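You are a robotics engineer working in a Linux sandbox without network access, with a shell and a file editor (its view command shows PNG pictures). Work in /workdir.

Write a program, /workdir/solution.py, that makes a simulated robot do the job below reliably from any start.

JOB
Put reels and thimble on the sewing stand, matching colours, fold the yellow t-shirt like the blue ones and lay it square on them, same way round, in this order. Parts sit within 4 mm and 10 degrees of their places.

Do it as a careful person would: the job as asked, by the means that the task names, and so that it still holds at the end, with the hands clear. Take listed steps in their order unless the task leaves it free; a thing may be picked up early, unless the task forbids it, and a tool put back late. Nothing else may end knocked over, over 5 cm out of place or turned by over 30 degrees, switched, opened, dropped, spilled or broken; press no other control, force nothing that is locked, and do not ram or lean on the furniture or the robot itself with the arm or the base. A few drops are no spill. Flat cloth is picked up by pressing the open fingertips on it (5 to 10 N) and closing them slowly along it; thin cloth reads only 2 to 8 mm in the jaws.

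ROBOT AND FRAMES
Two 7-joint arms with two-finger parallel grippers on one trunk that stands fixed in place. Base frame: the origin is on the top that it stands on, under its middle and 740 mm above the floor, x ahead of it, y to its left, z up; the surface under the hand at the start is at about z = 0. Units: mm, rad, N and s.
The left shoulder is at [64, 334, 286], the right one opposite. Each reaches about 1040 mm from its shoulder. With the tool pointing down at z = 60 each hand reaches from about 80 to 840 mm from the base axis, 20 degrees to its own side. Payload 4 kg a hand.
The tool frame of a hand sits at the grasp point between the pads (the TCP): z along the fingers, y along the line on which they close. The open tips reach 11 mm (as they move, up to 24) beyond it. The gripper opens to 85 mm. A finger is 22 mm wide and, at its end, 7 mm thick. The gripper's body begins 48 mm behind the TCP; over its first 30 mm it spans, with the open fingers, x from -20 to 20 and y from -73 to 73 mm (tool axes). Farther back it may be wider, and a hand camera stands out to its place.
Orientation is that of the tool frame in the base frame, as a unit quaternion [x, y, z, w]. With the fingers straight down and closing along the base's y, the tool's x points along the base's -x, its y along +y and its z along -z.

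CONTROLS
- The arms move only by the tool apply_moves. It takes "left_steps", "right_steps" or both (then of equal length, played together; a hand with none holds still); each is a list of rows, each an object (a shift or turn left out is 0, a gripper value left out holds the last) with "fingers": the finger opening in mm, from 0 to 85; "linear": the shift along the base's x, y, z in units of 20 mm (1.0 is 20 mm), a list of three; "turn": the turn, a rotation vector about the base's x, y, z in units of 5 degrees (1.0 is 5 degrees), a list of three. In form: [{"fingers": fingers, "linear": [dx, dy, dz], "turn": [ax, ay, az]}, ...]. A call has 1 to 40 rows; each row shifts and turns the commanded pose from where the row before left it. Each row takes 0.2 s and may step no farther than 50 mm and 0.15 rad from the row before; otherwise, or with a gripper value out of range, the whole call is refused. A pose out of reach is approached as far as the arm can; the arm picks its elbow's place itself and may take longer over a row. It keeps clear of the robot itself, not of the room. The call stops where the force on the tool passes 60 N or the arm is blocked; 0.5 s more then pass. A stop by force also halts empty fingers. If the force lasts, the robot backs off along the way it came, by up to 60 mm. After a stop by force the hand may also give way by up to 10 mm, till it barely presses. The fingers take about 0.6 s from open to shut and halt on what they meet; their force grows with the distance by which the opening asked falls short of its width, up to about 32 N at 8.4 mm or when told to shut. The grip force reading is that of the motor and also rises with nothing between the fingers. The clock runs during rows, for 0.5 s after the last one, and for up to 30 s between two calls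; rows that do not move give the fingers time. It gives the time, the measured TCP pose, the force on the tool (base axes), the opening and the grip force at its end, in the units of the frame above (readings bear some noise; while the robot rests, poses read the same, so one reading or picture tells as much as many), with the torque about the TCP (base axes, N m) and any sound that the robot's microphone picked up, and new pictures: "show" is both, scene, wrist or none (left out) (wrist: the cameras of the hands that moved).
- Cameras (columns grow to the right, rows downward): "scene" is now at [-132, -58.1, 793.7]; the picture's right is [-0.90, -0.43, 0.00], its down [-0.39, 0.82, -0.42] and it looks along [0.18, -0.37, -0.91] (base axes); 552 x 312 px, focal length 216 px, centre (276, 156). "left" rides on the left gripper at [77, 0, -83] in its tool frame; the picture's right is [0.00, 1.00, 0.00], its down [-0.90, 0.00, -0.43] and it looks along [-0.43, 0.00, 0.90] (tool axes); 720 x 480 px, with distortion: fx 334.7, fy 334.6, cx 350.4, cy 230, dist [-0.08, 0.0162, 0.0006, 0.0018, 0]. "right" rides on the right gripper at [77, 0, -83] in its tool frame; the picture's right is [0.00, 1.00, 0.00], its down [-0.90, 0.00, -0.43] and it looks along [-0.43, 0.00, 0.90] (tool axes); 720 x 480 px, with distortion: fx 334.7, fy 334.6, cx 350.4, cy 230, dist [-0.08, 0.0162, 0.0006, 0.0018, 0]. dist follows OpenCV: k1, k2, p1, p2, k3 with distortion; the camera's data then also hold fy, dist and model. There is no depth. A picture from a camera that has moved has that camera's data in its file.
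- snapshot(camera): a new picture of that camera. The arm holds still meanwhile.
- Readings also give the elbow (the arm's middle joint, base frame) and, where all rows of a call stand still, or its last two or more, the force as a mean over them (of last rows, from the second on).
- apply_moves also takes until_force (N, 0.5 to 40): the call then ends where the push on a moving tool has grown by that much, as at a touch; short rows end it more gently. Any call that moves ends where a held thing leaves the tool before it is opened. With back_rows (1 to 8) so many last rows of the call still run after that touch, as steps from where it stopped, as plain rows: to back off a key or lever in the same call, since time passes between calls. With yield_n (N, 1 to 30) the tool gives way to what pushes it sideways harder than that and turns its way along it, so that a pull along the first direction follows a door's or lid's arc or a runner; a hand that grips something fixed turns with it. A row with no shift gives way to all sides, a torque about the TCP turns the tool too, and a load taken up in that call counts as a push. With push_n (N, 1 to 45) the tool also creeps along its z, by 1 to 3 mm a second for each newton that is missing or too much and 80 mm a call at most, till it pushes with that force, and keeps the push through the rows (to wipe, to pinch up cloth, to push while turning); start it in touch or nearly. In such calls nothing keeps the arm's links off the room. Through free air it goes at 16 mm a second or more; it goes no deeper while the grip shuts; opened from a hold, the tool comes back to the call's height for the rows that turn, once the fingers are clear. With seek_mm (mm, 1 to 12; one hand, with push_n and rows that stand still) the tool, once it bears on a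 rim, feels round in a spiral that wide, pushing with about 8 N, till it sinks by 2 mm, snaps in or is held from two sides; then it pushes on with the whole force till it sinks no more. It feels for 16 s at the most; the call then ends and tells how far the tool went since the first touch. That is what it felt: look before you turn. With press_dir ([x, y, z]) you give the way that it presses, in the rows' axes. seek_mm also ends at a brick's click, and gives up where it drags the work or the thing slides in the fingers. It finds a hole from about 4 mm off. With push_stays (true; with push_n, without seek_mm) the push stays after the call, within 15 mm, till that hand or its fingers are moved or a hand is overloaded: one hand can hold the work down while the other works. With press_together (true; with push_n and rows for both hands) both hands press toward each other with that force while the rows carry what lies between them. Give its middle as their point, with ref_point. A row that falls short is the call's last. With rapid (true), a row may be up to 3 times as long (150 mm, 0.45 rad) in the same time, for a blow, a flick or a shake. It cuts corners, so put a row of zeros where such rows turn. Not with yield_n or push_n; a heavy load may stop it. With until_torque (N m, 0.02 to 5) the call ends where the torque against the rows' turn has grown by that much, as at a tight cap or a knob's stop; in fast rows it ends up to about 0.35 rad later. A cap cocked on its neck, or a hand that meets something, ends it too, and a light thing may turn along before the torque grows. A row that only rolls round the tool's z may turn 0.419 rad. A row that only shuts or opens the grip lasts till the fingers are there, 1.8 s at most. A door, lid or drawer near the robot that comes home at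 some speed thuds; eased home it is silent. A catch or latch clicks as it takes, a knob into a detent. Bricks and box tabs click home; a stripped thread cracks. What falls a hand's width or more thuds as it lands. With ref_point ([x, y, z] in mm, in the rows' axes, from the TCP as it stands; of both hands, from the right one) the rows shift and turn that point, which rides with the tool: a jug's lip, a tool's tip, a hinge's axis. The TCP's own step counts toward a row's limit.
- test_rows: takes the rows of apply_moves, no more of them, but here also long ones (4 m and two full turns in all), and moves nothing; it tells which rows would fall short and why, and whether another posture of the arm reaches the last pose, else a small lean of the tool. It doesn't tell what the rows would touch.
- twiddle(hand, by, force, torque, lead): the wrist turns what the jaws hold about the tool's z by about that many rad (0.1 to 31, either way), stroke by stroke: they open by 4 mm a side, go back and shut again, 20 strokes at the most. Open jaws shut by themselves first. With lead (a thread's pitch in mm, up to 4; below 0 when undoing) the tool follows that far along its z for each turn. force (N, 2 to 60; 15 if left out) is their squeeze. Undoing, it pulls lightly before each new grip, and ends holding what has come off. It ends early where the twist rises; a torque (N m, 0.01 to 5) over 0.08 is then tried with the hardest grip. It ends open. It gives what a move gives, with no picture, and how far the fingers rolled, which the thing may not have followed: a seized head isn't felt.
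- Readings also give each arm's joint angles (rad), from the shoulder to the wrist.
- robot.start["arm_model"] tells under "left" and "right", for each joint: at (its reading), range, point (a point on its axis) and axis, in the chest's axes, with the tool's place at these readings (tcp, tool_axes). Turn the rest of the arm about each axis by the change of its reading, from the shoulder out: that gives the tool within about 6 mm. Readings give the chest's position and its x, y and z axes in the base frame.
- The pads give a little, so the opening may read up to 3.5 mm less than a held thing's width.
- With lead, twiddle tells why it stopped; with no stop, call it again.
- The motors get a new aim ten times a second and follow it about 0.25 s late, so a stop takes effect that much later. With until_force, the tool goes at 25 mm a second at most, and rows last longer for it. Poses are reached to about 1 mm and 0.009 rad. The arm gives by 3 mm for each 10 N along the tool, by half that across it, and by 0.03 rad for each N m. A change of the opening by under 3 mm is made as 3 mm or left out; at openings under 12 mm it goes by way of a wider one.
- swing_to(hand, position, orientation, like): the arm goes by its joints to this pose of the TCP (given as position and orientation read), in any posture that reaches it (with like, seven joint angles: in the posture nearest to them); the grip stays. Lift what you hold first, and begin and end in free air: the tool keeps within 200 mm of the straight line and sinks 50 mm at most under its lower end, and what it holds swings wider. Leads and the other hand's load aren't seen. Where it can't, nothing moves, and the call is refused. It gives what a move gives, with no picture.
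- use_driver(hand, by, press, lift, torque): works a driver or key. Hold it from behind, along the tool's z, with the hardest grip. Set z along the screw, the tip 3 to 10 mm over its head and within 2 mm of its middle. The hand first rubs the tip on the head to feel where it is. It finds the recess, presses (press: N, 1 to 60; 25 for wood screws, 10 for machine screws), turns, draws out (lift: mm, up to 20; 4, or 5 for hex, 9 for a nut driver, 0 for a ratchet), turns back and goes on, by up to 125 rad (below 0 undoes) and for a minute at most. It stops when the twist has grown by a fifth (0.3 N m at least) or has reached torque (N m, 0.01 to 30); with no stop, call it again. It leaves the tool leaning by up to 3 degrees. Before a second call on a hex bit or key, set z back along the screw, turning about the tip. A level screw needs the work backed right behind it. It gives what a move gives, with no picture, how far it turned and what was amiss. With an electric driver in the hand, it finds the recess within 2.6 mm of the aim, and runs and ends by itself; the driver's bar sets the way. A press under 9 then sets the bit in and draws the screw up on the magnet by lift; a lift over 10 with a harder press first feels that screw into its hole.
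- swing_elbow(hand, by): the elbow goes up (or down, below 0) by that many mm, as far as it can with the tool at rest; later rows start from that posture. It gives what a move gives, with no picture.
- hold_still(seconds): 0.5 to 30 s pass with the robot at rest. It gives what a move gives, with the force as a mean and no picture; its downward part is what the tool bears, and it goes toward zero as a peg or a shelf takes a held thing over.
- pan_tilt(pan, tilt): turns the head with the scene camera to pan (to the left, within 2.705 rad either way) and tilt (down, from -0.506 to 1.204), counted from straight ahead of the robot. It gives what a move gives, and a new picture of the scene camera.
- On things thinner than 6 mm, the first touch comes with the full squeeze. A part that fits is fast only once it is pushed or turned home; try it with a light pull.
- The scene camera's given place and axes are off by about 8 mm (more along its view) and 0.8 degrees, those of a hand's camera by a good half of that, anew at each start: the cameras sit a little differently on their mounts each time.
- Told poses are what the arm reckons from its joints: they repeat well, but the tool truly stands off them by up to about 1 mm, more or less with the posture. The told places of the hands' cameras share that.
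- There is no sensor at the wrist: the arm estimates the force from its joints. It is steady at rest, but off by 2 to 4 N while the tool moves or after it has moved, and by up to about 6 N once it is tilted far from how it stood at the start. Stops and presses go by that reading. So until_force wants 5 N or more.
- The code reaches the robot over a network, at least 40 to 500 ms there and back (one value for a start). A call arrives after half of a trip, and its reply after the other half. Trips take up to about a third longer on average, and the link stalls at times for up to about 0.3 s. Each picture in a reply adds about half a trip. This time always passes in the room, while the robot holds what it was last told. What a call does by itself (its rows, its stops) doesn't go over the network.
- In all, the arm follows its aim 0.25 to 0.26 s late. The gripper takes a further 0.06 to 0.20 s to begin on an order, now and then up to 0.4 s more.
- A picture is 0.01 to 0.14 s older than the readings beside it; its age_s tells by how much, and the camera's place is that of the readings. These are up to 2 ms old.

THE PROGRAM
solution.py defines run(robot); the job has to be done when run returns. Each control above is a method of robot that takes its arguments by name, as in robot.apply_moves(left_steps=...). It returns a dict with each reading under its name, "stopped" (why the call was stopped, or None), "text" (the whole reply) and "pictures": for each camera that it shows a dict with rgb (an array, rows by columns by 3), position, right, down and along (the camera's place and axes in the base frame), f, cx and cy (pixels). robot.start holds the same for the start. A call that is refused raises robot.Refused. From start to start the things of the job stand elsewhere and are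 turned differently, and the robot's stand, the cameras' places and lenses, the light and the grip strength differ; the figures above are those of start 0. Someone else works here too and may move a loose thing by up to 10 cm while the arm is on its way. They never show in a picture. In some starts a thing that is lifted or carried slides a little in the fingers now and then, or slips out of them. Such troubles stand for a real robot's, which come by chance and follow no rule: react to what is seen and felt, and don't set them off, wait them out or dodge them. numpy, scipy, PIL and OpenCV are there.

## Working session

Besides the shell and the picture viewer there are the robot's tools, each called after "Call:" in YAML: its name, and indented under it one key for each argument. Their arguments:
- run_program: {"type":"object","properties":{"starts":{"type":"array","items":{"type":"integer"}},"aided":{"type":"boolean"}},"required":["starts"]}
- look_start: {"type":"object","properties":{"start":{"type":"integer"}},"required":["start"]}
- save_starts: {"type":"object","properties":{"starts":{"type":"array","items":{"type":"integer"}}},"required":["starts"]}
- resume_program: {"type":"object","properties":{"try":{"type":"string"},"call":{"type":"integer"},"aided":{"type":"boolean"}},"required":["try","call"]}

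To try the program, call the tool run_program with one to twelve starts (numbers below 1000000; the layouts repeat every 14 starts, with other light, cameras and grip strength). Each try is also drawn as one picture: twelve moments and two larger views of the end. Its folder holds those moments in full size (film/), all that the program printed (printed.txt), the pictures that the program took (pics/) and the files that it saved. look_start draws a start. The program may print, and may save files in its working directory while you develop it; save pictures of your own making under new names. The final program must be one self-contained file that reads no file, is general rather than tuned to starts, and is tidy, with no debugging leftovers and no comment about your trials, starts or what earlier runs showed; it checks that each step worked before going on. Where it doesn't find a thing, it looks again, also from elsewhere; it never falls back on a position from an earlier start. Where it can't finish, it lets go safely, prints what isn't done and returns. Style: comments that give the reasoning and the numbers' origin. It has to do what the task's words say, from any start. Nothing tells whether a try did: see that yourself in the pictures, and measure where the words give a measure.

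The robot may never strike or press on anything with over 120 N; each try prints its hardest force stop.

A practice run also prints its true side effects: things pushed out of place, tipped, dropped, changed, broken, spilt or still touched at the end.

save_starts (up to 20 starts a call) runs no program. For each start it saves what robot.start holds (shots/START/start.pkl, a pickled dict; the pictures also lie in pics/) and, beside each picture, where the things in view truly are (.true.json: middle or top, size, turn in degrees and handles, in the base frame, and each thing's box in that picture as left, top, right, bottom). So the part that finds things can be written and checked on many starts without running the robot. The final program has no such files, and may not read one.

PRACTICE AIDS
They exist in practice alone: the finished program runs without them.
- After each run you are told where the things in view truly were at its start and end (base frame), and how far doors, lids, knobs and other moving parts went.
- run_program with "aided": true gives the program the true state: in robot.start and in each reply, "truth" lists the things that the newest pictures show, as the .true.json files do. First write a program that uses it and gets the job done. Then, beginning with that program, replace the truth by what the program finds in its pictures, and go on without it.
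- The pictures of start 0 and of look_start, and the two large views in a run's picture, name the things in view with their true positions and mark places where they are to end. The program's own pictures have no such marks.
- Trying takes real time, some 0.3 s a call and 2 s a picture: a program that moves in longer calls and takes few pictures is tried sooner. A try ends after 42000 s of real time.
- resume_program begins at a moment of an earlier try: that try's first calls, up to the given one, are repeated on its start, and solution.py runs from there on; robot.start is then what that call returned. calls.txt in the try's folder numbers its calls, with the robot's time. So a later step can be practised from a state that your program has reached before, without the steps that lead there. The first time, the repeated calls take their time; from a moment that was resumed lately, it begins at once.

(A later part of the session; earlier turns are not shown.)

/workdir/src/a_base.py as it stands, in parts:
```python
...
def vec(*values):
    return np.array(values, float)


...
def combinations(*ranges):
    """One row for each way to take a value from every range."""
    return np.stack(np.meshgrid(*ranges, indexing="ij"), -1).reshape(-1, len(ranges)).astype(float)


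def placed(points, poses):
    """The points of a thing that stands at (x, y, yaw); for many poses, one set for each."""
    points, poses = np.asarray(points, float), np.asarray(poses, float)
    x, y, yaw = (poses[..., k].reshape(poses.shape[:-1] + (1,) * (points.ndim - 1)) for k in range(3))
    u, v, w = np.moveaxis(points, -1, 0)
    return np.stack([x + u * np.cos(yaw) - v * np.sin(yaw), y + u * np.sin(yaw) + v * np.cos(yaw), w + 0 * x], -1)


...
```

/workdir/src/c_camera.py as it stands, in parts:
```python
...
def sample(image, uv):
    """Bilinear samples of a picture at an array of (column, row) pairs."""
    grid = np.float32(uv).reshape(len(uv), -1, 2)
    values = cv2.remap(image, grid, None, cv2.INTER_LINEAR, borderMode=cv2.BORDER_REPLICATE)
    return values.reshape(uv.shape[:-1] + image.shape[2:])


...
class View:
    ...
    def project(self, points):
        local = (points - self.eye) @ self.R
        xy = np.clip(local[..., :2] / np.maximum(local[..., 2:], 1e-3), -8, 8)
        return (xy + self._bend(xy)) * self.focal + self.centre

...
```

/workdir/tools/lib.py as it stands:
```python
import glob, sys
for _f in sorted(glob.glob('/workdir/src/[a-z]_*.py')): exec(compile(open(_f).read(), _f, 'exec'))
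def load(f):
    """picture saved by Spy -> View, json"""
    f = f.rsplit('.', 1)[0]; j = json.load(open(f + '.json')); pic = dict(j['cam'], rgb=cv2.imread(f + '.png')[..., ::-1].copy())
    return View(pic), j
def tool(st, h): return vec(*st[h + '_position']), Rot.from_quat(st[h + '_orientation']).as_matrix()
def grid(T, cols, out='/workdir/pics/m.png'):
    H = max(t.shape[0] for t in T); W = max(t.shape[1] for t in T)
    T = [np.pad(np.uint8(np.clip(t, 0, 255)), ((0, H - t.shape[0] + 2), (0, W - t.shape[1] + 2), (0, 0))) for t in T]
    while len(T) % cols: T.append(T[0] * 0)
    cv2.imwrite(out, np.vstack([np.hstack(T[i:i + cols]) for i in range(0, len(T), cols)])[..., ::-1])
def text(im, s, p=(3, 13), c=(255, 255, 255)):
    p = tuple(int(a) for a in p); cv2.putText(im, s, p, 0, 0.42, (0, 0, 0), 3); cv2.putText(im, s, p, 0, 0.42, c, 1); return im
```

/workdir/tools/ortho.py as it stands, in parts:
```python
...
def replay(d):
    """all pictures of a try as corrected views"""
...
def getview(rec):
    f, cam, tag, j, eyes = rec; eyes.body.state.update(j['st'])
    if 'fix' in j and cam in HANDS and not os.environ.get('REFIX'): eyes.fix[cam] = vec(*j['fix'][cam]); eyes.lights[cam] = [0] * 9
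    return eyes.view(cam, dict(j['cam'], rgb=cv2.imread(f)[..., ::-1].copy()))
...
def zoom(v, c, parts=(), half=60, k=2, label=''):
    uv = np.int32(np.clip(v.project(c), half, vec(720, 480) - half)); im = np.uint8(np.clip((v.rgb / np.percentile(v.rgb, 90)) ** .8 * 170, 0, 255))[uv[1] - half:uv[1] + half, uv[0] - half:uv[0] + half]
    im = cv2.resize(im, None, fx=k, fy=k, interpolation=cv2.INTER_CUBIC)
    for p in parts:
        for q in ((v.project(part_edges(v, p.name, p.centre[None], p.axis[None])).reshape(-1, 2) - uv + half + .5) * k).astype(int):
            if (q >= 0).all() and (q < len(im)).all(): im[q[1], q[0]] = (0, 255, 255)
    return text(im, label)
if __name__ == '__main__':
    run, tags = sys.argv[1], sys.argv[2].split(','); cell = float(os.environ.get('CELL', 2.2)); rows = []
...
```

Call:
run_program:
  starts: [6,9,13,2,12,3,20,23,27,16,26,8]
  aided: true

```text
start 6: the program ran to its end; ended at 808 s after 241 calls; force stops 0; side effects: sew thimble on the floor; mended tee is still touched; picture: runs/018_start6/film.png
truly, at the start (base frame, mm): sewing stand middle [286.0, -639.0, 31.0], turned -7.0 degrees; green thread reel middle [304.0, -800.0, 19.0], turned 168.0 degrees; blue thread reel middle [405.0, -803.0, 19.0], turned 98.0 degrees; red thread reel middle [409.0, -597.0, 19.0], turned 83.0 degrees; white thread reel middle [456.0, -529.0, 19.0], turned -166.0 degrees; brass thimble middle [423.0, -656.0, 12.0], turned 15.0 degrees; yellow t-shirt middle [310.0, -330.0, 33.0], its own corners (two of the hem, then the upper outer ends) [[323.0, -395.0, 2.0], [333.0, -363.0, 1.0], [273.0, -265.0, 1.0], [356.0, -399.0, 1.0]], the middle of its top edge [287.0, -381.0, 30.0], 21% lying open; leaflet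 middle [-24.0, -612.0, 133.0], turned 81.0 degrees; folded blue t-shirt middle [247.0, 104.0, 31.0], turned 57.0 degrees; folded blue t-shirt middle [255.0, 106.0, 10.0], turned 55.0 degrees
truly, at the end (base frame, mm): sewing stand middle [286.0, -639.0, 31.0], turned -7.0 degrees; green thread reel middle [319.0, -612.0, 35.0], turned -135.0 degrees; blue thread reel middle [260.0, -605.0, 35.0], turned 98.0 degrees; red thread reel middle [252.0, -666.0, 35.0], turned 37.0 degrees; white thread reel middle [312.0, -673.0, 35.0], turned 172.0 degrees; yellow t-shirt middle [333.0, -280.0, 255.0], its own corners (two of the hem, then the upper outer ends) [[380.0, -257.0, 155.0], [352.0, -25.0, 298.0], [298.0, -156.0, 83.0], [344.0, -554.0, 330.0]], the middle of its top edge [321.0, -395.0, 152.0], 25% lying open; folded blue t-shirt middle [247.0, 104.0, 31.0], turned 57.0 degrees; folded blue t-shirt middle [255.0, 106.0, 10.0], turned 55.0 degrees
0 808 4667 ['thimble'] diag:0.61,1,65,110 lay1:0.32,1,165,65 diag:0.25,1,65,125 TimeUp()

start 9: the program ran to its end; ended at 433 s after 156 calls; force stops 0; side effects: none; picture: runs/018_start9/film.png
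truly, at the start (base frame, mm): sewing stand middle [121.0, -562.0, 31.0], turned 94.0 degrees; green thread reel middle [297.0, -531.0, 19.0], turned 175.0 degrees; blue thread reel middle [355.0, -482.0, 19.0], turned 116.0 degrees; red thread reel middle [406.0, -682.0, 19.0], turned 169.0 degrees; white thread reel middle [397.0, -800.0, 19.0], turned 21.0 degrees; brass thimble middle [485.0, -548.0, 12.0], turned -42.0 degrees; yellow t-shirt middle [354.0, -326.0, 33.0], its own corners (two of the hem, then the upper outer ends) [[364.0, -392.0, 2.0], [376.0, -361.0, 1.0], [321.0, -260.0, 1.0], [397.0, -398.0, 1.0]], the middle of its top edge [329.0, -377.0, 31.0], 21% lying open; leaflet middle [-82.0, -668.0, 133.0], turned 90.0 degrees; folded blue t-shirt middle [330.0, -2.0, 31.0], turned 69.0 degrees; folded blue t-shirt middle [336.0, 1.0, 10.0], turned 66.0 degrees
truly, at the end (base frame, mm): sewing stand middle [124.0, -560.0, 31.0], turned 94.0 degrees; green thread reel middle [91.0, -532.0, 35.0], turned 112.0 degrees; blue thread reel middle [96.0, -592.0, 35.0], turned 66.0 degrees; red thread reel middle [157.0, -586.0, 35.0], turned 146.0 degrees; white thread reel middle [152.0, -527.0, 35.0], turned -47.0 degrees; brass thimble middle [124.0, -560.0, 56.0], turned -87.0 degrees; yellow t-shirt middle [328.0, -6.0, 58.0], its own corners (two of the hem, then the upper outer ends) [[246.0, -92.0, 56.0], [237.0, 29.0, 43.0], [304.0, -27.0, 42.0], [340.0, -66.0, 43.0]], the middle of its top edge [221.0, 29.0, 52.0], 27% lying open; folded blue t-shirt middle [330.0, -2.0, 31.0], turned 69.0 degrees; folded blue t-shirt middle [336.0, 1.0, 10.0], turned 66.0 degrees
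1 432 3125 [] diag:0.82,-1,105,175 lay1:0.56,1,145,160 lay2:0.51,1,95,95 (210, -0.04)

start 13: the program ran to its end; ended at 567 s after 192 calls; force stops 0; side effects: mended tee is still touched; picture: runs/018_start13/film.png
truly, at the start (base frame, mm): sewing stand middle [124.0, -625.0, 31.0], turned 120.0 degrees; green thread reel middle [440.0, -459.0, 19.0], turned -105.0 degrees; blue thread reel middle [497.0, -673.0, 19.0], turned -74.0 degrees; red thread reel middle [270.0, -578.0, 19.0], turned -141.0 degrees; white thread reel middle [355.0, -400.0, 19.0], turned 82.0 degrees; brass thimble middle [453.0, -632.0, 12.0], turned -95.0 degrees; yellow t-shirt middle [230.0, -243.0, 33.0], its own corners (two of the hem, then the upper outer ends) [[204.0, -304.0, 2.0], [231.0, -284.0, 1.0], [237.0, -169.0, 1.0], [229.0, -326.0, 1.0]], the middle of its top edge [182.0, -273.0, 31.0], 21% lying open; folded blue t-shirt middle [316.0, -3.0, 31.0], turned 76.0 degrees; folded blue t-shirt middle [320.0, 6.0, 10.0], turned 73.0 degrees
truly, at the end (base frame, mm): sewing stand middle [133.0, -619.0, 31.0], turned 124.0 degrees; green thread reel middle [91.0, -610.0, 35.0], turned -114.0 degrees; blue thread reel middle [124.0, -661.0, 35.0], turned -112.0 degrees; red thread reel middle [174.0, -626.0, 35.0], turned -173.0 degrees; white thread reel middle [141.0, -575.0, 35.0], turned 45.0 degrees; brass thimble middle [133.0, -619.0, 56.0], turned -118.0 degrees; yellow t-shirt middle [284.0, -431.0, 7.0], its own corners (two of the hem, then the upper outer ends) [[174.0, -174.0, 14.0], [371.0, -382.0, 15.0], [240.0, -687.0, 22.0], [469.0, -311.0, 9.0]], the middle of its top edge [385.0, -551.0, 2.0], 59% lying open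; folded blue t-shirt middle [316.0, -3.0, 31.0], turned 76.0 degrees; folded blue t-shirt middle [320.0, 6.0, 10.0], turned 73.0 degrees; leaflet middle [-95.0, -652.0, 133.0], turned 89.0 degrees
2 567 4670 [] diag:0.71,1,205,205 lay1:0.68,1,145,205 lay2:0.25,1,65,125 diag:0.03,-1,65,65 diag:0.67,1,105,190 TimeUp()

start 2: the program ran to its end; ended at 539 s after 195 calls; force stops 0; side effects: mended tee is still touched; picture: runs/018_start2/film.png
truly, at the start (base frame, mm): sewing stand middle [153.0, -624.0, 31.0], turned 89.0 degrees; green thread reel middle [256.0, -412.0, 19.0], turned -67.0 degrees; blue thread reel middle [310.0, -438.0, 19.0], turned -79.0 degrees; red thread reel middle [265.0, -666.0, 19.0], turned 176.0 degrees; white thread reel middle [407.0, -468.0, 19.0], turned -24.0 degrees; brass thimble middle [314.0, -604.0, 12.0], turned 59.0 degrees; yellow t-shirt middle [270.0, -225.0, 33.0], its own corners (two of the hem, then the upper outer ends) [[281.0, -291.0, 2.0], [293.0, -260.0, 1.0], [236.0, -159.0, 1.0], [314.0, -296.0, 1.0]], the middle of its top edge [246.0, -276.0, 30.0], 21% lying open; leaflet middle [-61.0, -624.0, 133.0], turned 98.0 degrees; folded blue t-shirt middle [282.0, 69.0, 31.0], turned 105.0 degrees; folded blue t-shirt middle [279.0, 71.0, 10.0], turned 102.0 degrees
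truly, at the end (base frame, mm): sewing stand middle [154.0, -625.0, 31.0], turned 90.0 degrees; green thread reel middle [123.0, -595.0, 35.0], turned -110.0 degrees; blue thread reel middle [123.0, -655.0, 35.0], turned -145.0 degrees; red thread reel middle [185.0, -656.0, 35.0], turned -177.0 degrees; white thread reel middle [184.0, -596.0, 35.0], turned -99.0 degrees; brass thimble middle [154.0, -626.0, 56.0], turned 44.0 degrees; yellow t-shirt middle [312.0, -174.0, 157.0], its own corners (two of the hem, then the upper outer ends) [[363.0, -171.0, 34.0], [339.0, -67.0, 24.0], [336.0, -149.0, 1.0], [318.0, -352.0, 328.0]], the middle of its top edge [285.0, -285.0, 107.0], 17% lying open; folded blue t-shirt middle [282.0, 69.0, 31.0], turned 105.0 degrees; folded blue t-shirt middle [279.0, 71.0, 10.0], turned 102.0 degrees
3 539 4642 [] diag:0.68,1,165,175 lay1:0.64,1,65,195 lay1:0.44,1,65,125 lay2:0.25,1,110,65 diag:0.05,1,65,75 TimeUp()

start 12: the program ran to its end; ended at 437 s after 173 calls; force stops 0; side effects: none; picture: runs/018_start12/film.png
truly, at the start (base frame, mm): sewing stand middle [170.0, -626.0, 31.0], turned 168.0 degrees; green thread reel middle [381.0, -561.0, 19.0], turned 84.0 degrees; blue thread reel middle [402.0, -806.0, 19.0], turned 110.0 degrees; red thread reel middle [430.0, -678.0, 19.0], turned 91.0 degrees; white thread reel middle [322.0, -534.0, 19.0], turned -66.0 degrees; brass thimble middle [426.0, -447.0, 12.0], turned -107.0 degrees; yellow t-shirt middle [256.0, -331.0, 33.0], its own corners (two of the hem, then the upper outer ends) [[281.0, -392.0, 2.0], [285.0, -359.0, 1.0], [208.0, -274.0, 1.0], [314.0, -390.0, 1.0]], the middle of its top edge [244.0, -386.0, 31.0], 21%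 lying open; leaflet middle [-32.0, -609.0, 133.0], turned 87.0 degrees; folded blue t-shirt middle [222.0, 43.0, 31.0], turned 123.0 degrees; folded blue t-shirt middle [219.0, 54.0, 10.0], turned 121.0 degrees
truly, at the end (base frame, mm): sewing stand middle [171.0, -625.0, 31.0], turned 168.0 degrees; green thread reel middle [136.0, -648.0, 35.0], turned 38.0 degrees; blue thread reel middle [195.0, -661.0, 35.0], turned 91.0 degrees; red thread reel middle [207.0, -601.0, 35.0], turned 90.0 degrees; white thread reel middle [148.0, -588.0, 35.0], turned -89.0 degrees; brass thimble middle [171.0, -624.0, 56.0], turned -151.0 degrees; yellow t-shirt middle [280.0, -233.0, 7.0], its own corners (two of the hem, then the upper outer ends) [[372.0, -496.0, 4.0], [400.0, -224.0, 11.0], [102.0, -65.0, 12.0], [476.0, -191.0, 1.0]], the middle of its top edge [250.0, -85.0, 4.0], 55% lying open; folded blue t-shirt middle [222.0, 43.0, 31.0], turned 123.0 degrees; folded blue t-shirt middle [219.0, 54.0, 10.0], turned 121.0 degrees
4 437 2325 [] diag:0.60,-1,65,105 the fingers shut on nothing diag:0.63,-1,65,125 the fingers shut on nothing diag:0.65,-1,70,135 the fingers shut on nothing diag:0.68,-1,75,145 the fingers shut on nothing diag:0.69,-1,75,140 the fingers shut on nothing diag:0.67,-1,75,165 the fingers shut on nothing

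start 3: the program ran to its end; ended at 506 s after 190 calls; force stops 0; side effects: mended tee is still touched; picture: runs/018_start3/film.png
truly, at the start (base frame, mm): sewing stand middle [186.0, -593.0, 31.0], turned 161.0 degrees; green thread reel middle [411.0, -551.0, 19.0], turned -38.0 degrees; blue thread reel middle [420.0, -492.0, 19.0], turned -7.0 degrees; red thread reel middle [402.0, -640.0, 19.0], turned 117.0 degrees; white thread reel middle [457.0, -701.0, 19.0], turned -160.0 degrees; brass thimble middle [238.0, -359.0, 12.0], turned 71.0 degrees; yellow t-shirt middle [249.0, -243.0, 33.0], its own corners (two of the hem, then the upper outer ends) [[267.0, -307.0, 2.0], [275.0, -275.0, 1.0], [208.0, -181.0, 1.0], [300.0, -309.0, 1.0]], the middle of its top edge [230.0, -296.0, 30.0], 21% lying open; leaflet middle [-73.0, -654.0, 133.0], turned 88.0 degrees; folded blue t-shirt middle [231.0, -18.0, 31.0], turned 84.0 degrees; folded blue t-shirt middle [234.0, -4.0, 10.0], turned 81.0 degrees
truly, at the end (base frame, mm): sewing stand middle [186.0, -593.0, 31.0], turned 161.0 degrees; green thread reel middle [148.0, -613.0, 35.0], turned -82.0 degrees; blue thread reel middle [205.0, -631.0, 35.0], turned -45.0 degrees; red thread reel middle [225.0, -574.0, 35.0], turned 112.0 degrees; white thread reel middle [167.0, -555.0, 35.0], turned -180.0 degrees; brass thimble middle [186.0, -594.0, 56.0], turned -176.0 degrees; yellow t-shirt middle [358.0, -373.0, 32.0], its own corners (two of the hem, then the upper outer ends) [[391.0, -561.0, 161.0], [381.0, -414.0, 9.0], [394.0, -253.0, 1.0], [325.0, -444.0, 1.0]], the middle of its top edge [318.0, -241.0, 2.0], 29% lying open; folded blue t-shirt middle [231.0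, -18.0, 31.0], turned 84.0 degrees; folded blue t-shirt middle [234.0, -4.0, 10.0], turned 81.0 degrees
5 506 4634 [] diag:0.03,-1,65,65 diag:0.76,1,165,175 lay1:0.62,1,65,165 lay1:0.46,1,65,100 lay2:0.24,1,190,65 TimeUp()

start 20: the program ran to its end; ended at 450 s after 176 calls; force stops 0; side effects: none; picture: runs/018_start20/film.png
truly, at the start (base frame, mm): sewing stand middle [286.0, -639.0, 31.0], turned -7.0 degrees; green thread reel middle [304.0, -800.0, 19.0], turned 168.0 degrees; blue thread reel middle [405.0, -803.0, 19.0], turned 98.0 degrees; red thread reel middle [409.0, -597.0, 19.0], turned 83.0 degrees; white thread reel middle [456.0, -529.0, 19.0], turned -166.0 degrees; brass thimble middle [423.0, -656.0, 12.0], turned 15.0 degrees; yellow t-shirt middle [310.0, -330.0, 33.0], its own corners (two of the hem, then the upper outer ends) [[323.0, -395.0, 2.0], [333.0, -363.0, 1.0], [273.0, -265.0, 1.0], [356.0, -399.0, 1.0]], the middle of its top edge [287.0, -381.0, 30.0], 21% lying open; leaflet middle [-24.0, -612.0, 133.0], turned 81.0 degrees; folded blue t-shirt middle [247.0, 104.0, 31.0], turned 57.0 degrees; folded blue t-shirt middle [255.0, 106.0, 10.0], turned 55.0 degrees
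truly, at the end (base frame, mm): sewing stand middle [286.0, -639.0, 31.0], turned -7.0 degrees; green thread reel middle [320.0, -612.0, 35.0], turned -146.0 degrees; blue thread reel middle [260.0, -606.0, 35.0], turned 98.0 degrees; red thread reel middle [252.0, -666.0, 35.0], turned 24.0 degrees; white thread reel middle [312.0, -674.0, 35.0], turned 171.0 degrees; brass thimble middle [286.0, -640.0, 56.0], turned -7.0 degrees; yellow t-shirt middle [251.0, 118.0, 59.0], its own corners (two of the hem, then the upper outer ends) [[340.0, -4.0, 57.0], [326.0, 45.0, 52.0], [303.0, 156.0, 45.0], [204.0, 235.0, 13.0]], the middle of its top edge [219.0, 111.0, 68.0], 27% lying open; folded blue t-shirt middle [247.0, 104.0, 31.0], turned 57.0 degrees; folded blue t-shirt middle [255.0, 106.0, 10.0], turned 55.0 degrees
6 450 4053 [] diag:0.62,1,95,110 lay1:0.66,1,105,90 lay1:0.55,1,65,125 lay2:0.51,1,65,105 (192, -0.03)

start 23: the program ran to its end; ended at 503 s after 187 calls; force stops 0; side effects: mended tee is still touched; picture: runs/018_start23/film.png
truly, at the start (base frame, mm): sewing stand middle [122.0, -562.0, 31.0], turned 94.0 degrees; green thread reel middle [297.0, -531.0, 19.0], turned 175.0 degrees; blue thread reel middle [355.0, -482.0, 19.0], turned 116.0 degrees; red thread reel middle [406.0, -682.0, 19.0], turned 169.0 degrees; white thread reel middle [397.0, -800.0, 19.0], turned 21.0 degrees; brass thimble middle [485.0, -548.0, 12.0], turned -42.0 degrees; yellow t-shirt middle [354.0, -326.0, 33.0], its own corners (two of the hem, then the upper outer ends) [[364.0, -392.0, 2.0], [376.0, -361.0, 1.0], [321.0, -259.0, 1.0], [397.0, -397.0, 1.0]], the middle of its top edge [329.0, -377.0, 31.0], 21% lying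 open; leaflet middle [-81.0, -668.0, 133.0], turned 90.0 degrees; folded blue t-shirt middle [330.0, -2.0, 31.0], turned 69.0 degrees; folded blue t-shirt middle [336.0, 1.0, 10.0], turned 66.0 degrees
truly, at the end (base frame, mm): sewing stand middle [122.0, -562.0, 31.0], turned 94.0 degrees; green thread reel middle [89.0, -534.0, 35.0], turned 130.0 degrees; blue thread reel middle [94.0, -594.0, 35.0], turned 68.0 degrees; red thread reel middle [154.0, -590.0, 35.0], turned 145.0 degrees; white thread reel middle [150.0, -529.0, 35.0], turned -23.0 degrees; brass thimble middle [122.0, -561.0, 56.0], turned -87.0 degrees; yellow t-shirt middle [326.0, -372.0, 9.0], its own corners (two of the hem, then the upper outer ends) [[260.0, -225.0, 2.0], [398.0, -487.0, 1.0], [423.0, -589.0, 3.0], [310.0, -174.0, 1.0]], the middle of its top edge [401.0, -399.0, 1.0], 51% lying open; folded blue t-shirt middle [330.0, -2.0, 31.0], turned 69.0 degrees; folded blue t-shirt middle [336.0, 1.0, 10.0], turned 66.0 degrees
7 503 4643 [] diag:0.23,1,80,100 the fingers shut on nothing diag:0.65,1,95,205 lay1:0.56,1,65,180 lay1:0.38,1,100,65 TimeUp()

start 27: the program ran to its end; ended at 184 s after 84 calls; force stops 0; side effects: none; picture: runs/018_start27/film.png
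truly, at the start (base frame, mm): sewing stand middle [124.0, -625.0, 31.0], turned 120.0 degrees; green thread reel middle [440.0, -459.0, 19.0], turned -105.0 degrees; blue thread reel middle [497.0, -673.0, 19.0], turned -74.0 degrees; red thread reel middle [270.0, -578.0, 19.0], turned -141.0 degrees; white thread reel middle [355.0, -401.0, 19.0], turned 82.0 degrees; brass thimble middle [452.0, -632.0, 12.0], turned -95.0 degrees; yellow t-shirt middle [230.0, -243.0, 33.0], its own corners (two of the hem, then the upper outer ends) [[204.0, -304.0, 2.0], [231.0, -284.0, 1.0], [237.0, -169.0, 1.0], [228.0, -326.0, 1.0]], the middle of its top edge [182.0, -273.0, 31.0], 21% lying open; folded blue t-shirt middle [316.0, -3.0, 31.0], turned 76.0 degrees; folded blue t-shirt middle [320.0, 6.0, 10.0], turned 73.0 degrees
truly, at the end (base frame, mm): sewing stand middle [125.0, -626.0, 31.0], turned 120.0 degrees; green thread reel middle [83.0, -615.0, 35.0], turned -149.0 degrees; blue thread reel middle [114.0, -668.0, 35.0], turned -112.0 degrees; red thread reel middle [167.0, -637.0, 35.0], turned -164.0 degrees; white thread reel middle [136.0, -585.0, 35.0], turned 45.0 degrees; brass thimble middle [125.0, -626.0, 56.0], turned -118.0 degrees; yellow t-shirt middle [230.0, -243.0, 33.0], its own corners (two of the hem, then the upper outer ends) [[204.0, -304.0, 2.0], [231.0, -284.0, 1.0], [237.0, -169.0, 1.0], [228.0, -326.0, 1.0]], the middle of its top edge [182.0, -273.0, 31.0], 21% lying open; folded blue t-shirt middle [316.0, -3.0, 31.0], turned 76.0 degrees; folded blue t-shirt middle [320.0, 6.0, 10.0], turned 73.0 degrees
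8 184 247 [] the right hand did not get where it should Trouble('the left hand did not get where it should')

start 16: the program ran to its end; ended at 490 s after 194 calls; force stops 0; side effects: none; picture: runs/018_start16/film.png
truly, at the start (base frame, mm): sewing stand middle [153.0, -624.0, 31.0], turned 89.0 degrees; green thread reel middle [257.0, -412.0, 19.0], turned -67.0 degrees; blue thread reel middle [310.0, -438.0, 19.0], turned -79.0 degrees; red thread reel middle [265.0, -666.0, 19.0], turned 176.0 degrees; white thread reel middle [407.0, -468.0, 19.0], turned -24.0 degrees; brass thimble middle [314.0, -604.0, 12.0], turned 59.0 degrees; yellow t-shirt middle [270.0, -225.0, 33.0], its own corners (two of the hem, then the upper outer ends) [[281.0, -291.0, 2.0], [293.0, -260.0, 1.0], [236.0, -159.0, 1.0], [314.0, -296.0, 1.0]], the middle of its top edge [246.0, -276.0, 30.0], 21% lying open; leaflet middle [-61.0, -624.0, 133.0], turned 98.0 degrees; folded blue t-shirt middle [282.0, 69.0, 31.0], turned 105.0 degrees; folded blue t-shirt middle [279.0, 71.0, 10.0], turned 102.0 degrees
truly, at the end (base frame, mm): sewing stand middle [153.0, -625.0, 31.0], turned 89.0 degrees; green thread reel middle [123.0, -595.0, 35.0], turned -112.0 degrees; blue thread reel middle [122.0, -656.0, 35.0], turned -147.0 degrees; red thread reel middle [183.0, -656.0, 35.0], turned -179.0 degrees; white thread reel middle [184.0, -596.0, 35.0], turned -92.0 degrees; brass thimble middle [153.0, -626.0, 56.0], turned 37.0 degrees; yellow t-shirt middle [321.0, 97.0, 59.0], its own corners (two of the hem, then the upper outer ends) [[341.0, 100.0, 47.0], [341.0, 108.0, 43.0], [290.0, 140.0, 43.0], [276.0, 91.0, 48.0]], the middle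 of its top edge [195.0, 6.0, 43.0], 31% lying open; folded blue t-shirt middle [282.0, 69.0, 31.0], turned 105.0 degrees; folded blue t-shirt middle [279.0, 71.0, 10.0], turned 102.0 degrees
9 490 4024 [] diag:0.25,1,205,65 diag:0.82,-1,180,160 lay1:0.51,1,120,155 lay1:0.63,1,130,115 lay2:0.47,1,70,75 (211, 0.01)

start 26: the program ran to its end; ended at 745 s after 247 calls; force stops 0; side effects: mended tee is still touched; picture: runs/018_start26/film.png
truly, at the start (base frame, mm): sewing stand middle [170.0, -626.0, 31.0], turned 168.0 degrees; green thread reel middle [382.0, -561.0, 19.0], turned 84.0 degrees; blue thread reel middle [403.0, -806.0, 19.0], turned 110.0 degrees; red thread reel middle [430.0, -678.0, 19.0], turned 91.0 degrees; white thread reel middle [322.0, -534.0, 19.0], turned -66.0 degrees; brass thimble middle [426.0, -447.0, 12.0], turned -107.0 degrees; yellow t-shirt middle [256.0, -331.0, 33.0], its own corners (two of the hem, then the upper outer ends) [[281.0, -392.0, 2.0], [286.0, -359.0, 1.0], [208.0, -274.0, 1.0], [314.0, -390.0, 1.0]], the middle of its top edge [244.0, -386.0, 31.0], 21% lying open; leaflet middle [-32.0, -609.0, 133.0], turned 87.0 degrees; folded blue t-shirt middle [222.0, 43.0, 31.0], turned 123.0 degrees; folded blue t-shirt middle [219.0, 54.0, 10.0], turned 121.0 degrees
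truly, at the end (base frame, mm): sewing stand middle [172.0, -625.0, 31.0], turned 167.0 degrees; green thread reel middle [135.0, -649.0, 35.0], turned 24.0 degrees; blue thread reel middle [194.0, -661.0, 35.0], turned 90.0 degrees; red thread reel middle [207.0, -602.0, 35.0], turned 90.0 degrees; white thread reel middle [322.0, -516.0, 19.0], turned -88.0 degrees; brass thimble middle [173.0, -626.0, 56.0], turned -151.0 degrees; yellow t-shirt middle [370.0, -282.0, 265.0], its own corners (two of the hem, then the upper outer ends) [[376.0, -395.0, 278.0], [374.0, -539.0, 318.0], [361.0, -340.0, 69.0], [386.0, -53.0, 313.0]], the middle of its top edge [362.0, -118.0, 208.0], 27% lying open; folded blue t-shirt middle [222.0, 43.0, 31.0], turned 123.0 degrees; folded blue t-shirt middle [219.0, 54.0, 10.0], turned 121.0 degrees
10 745 4646 ['white'] diag:0.37,-1,65,160 lay1:0.21,-1,65,95 TimeUp()

start 8: the program ran to its end; ended at 563 s after 211 calls; force stops 0; side effects: none; picture: runs/018_start8/film.png
truly, at the start (base frame, mm): sewing stand middle [43.0, -689.0, 31.0], turned 105.0 degrees; green thread reel middle [279.0, -743.0, 19.0], turned -140.0 degrees; blue thread reel middle [247.0, -568.0, 19.0], turned 169.0 degrees; red thread reel middle [344.0, -604.0, 19.0], turned 172.0 degrees; white thread reel middle [298.0, -667.0, 19.0], turned -40.0 degrees; brass thimble middle [391.0, -542.0, 12.0], turned -123.0 degrees; yellow t-shirt middle [231.0, -303.0, 33.0], its own corners (two of the hem, then the upper outer ends) [[247.0, -367.0, 2.0], [256.0, -335.0, 1.0], [191.0, -240.0, 1.0], [280.0, -370.0, 1.0]], the middle of its top edge [211.0, -356.0, 30.0], 21% lying open; folded blue t-shirt middle [221.0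, 66.0, 31.0], turned 76.0 degrees; folded blue t-shirt middle [225.0, 75.0, 10.0], turned 73.0 degrees
truly, at the end (base frame, mm): sewing stand middle [44.0, -688.0, 31.0], turned 105.0 degrees; green thread reel middle [6.0, -666.0, 35.0], turned -157.0 degrees; blue thread reel middle [22.0, -725.0, 35.0], turned 123.0 degrees; red thread reel middle [81.0, -708.0, 35.0], turned 111.0 degrees; white thread reel middle [65.0, -651.0, 35.0], turned -107.0 degrees; brass thimble middle [45.0, -688.0, 56.0], turned -165.0 degrees; yellow t-shirt middle [305.0, -539.0, 13.0], its own corners (two of the hem, then the upper outer ends) [[348.0, -683.0, 2.0], [354.0, -655.0, 37.0], [174.0, -394.0, 6.0], [201.0, -554.0, 1.0]], the middle of its top edge [371.0, -373.0, 2.0], 40% lying open
11 563 4602 [] diag:0.30,1,140,70 diag:0.38,-1,130,95 lay1:0.36,-1,80,65 lay1:0.41,-1,200,65 the fingers shut on nothing lay1:0.38,-1,100,65 the fingers shut on nothing lay1:0.41,-1,100,65 the left hand did not get where it should lay1:0.41,-1,105,65 TimeUp()
```

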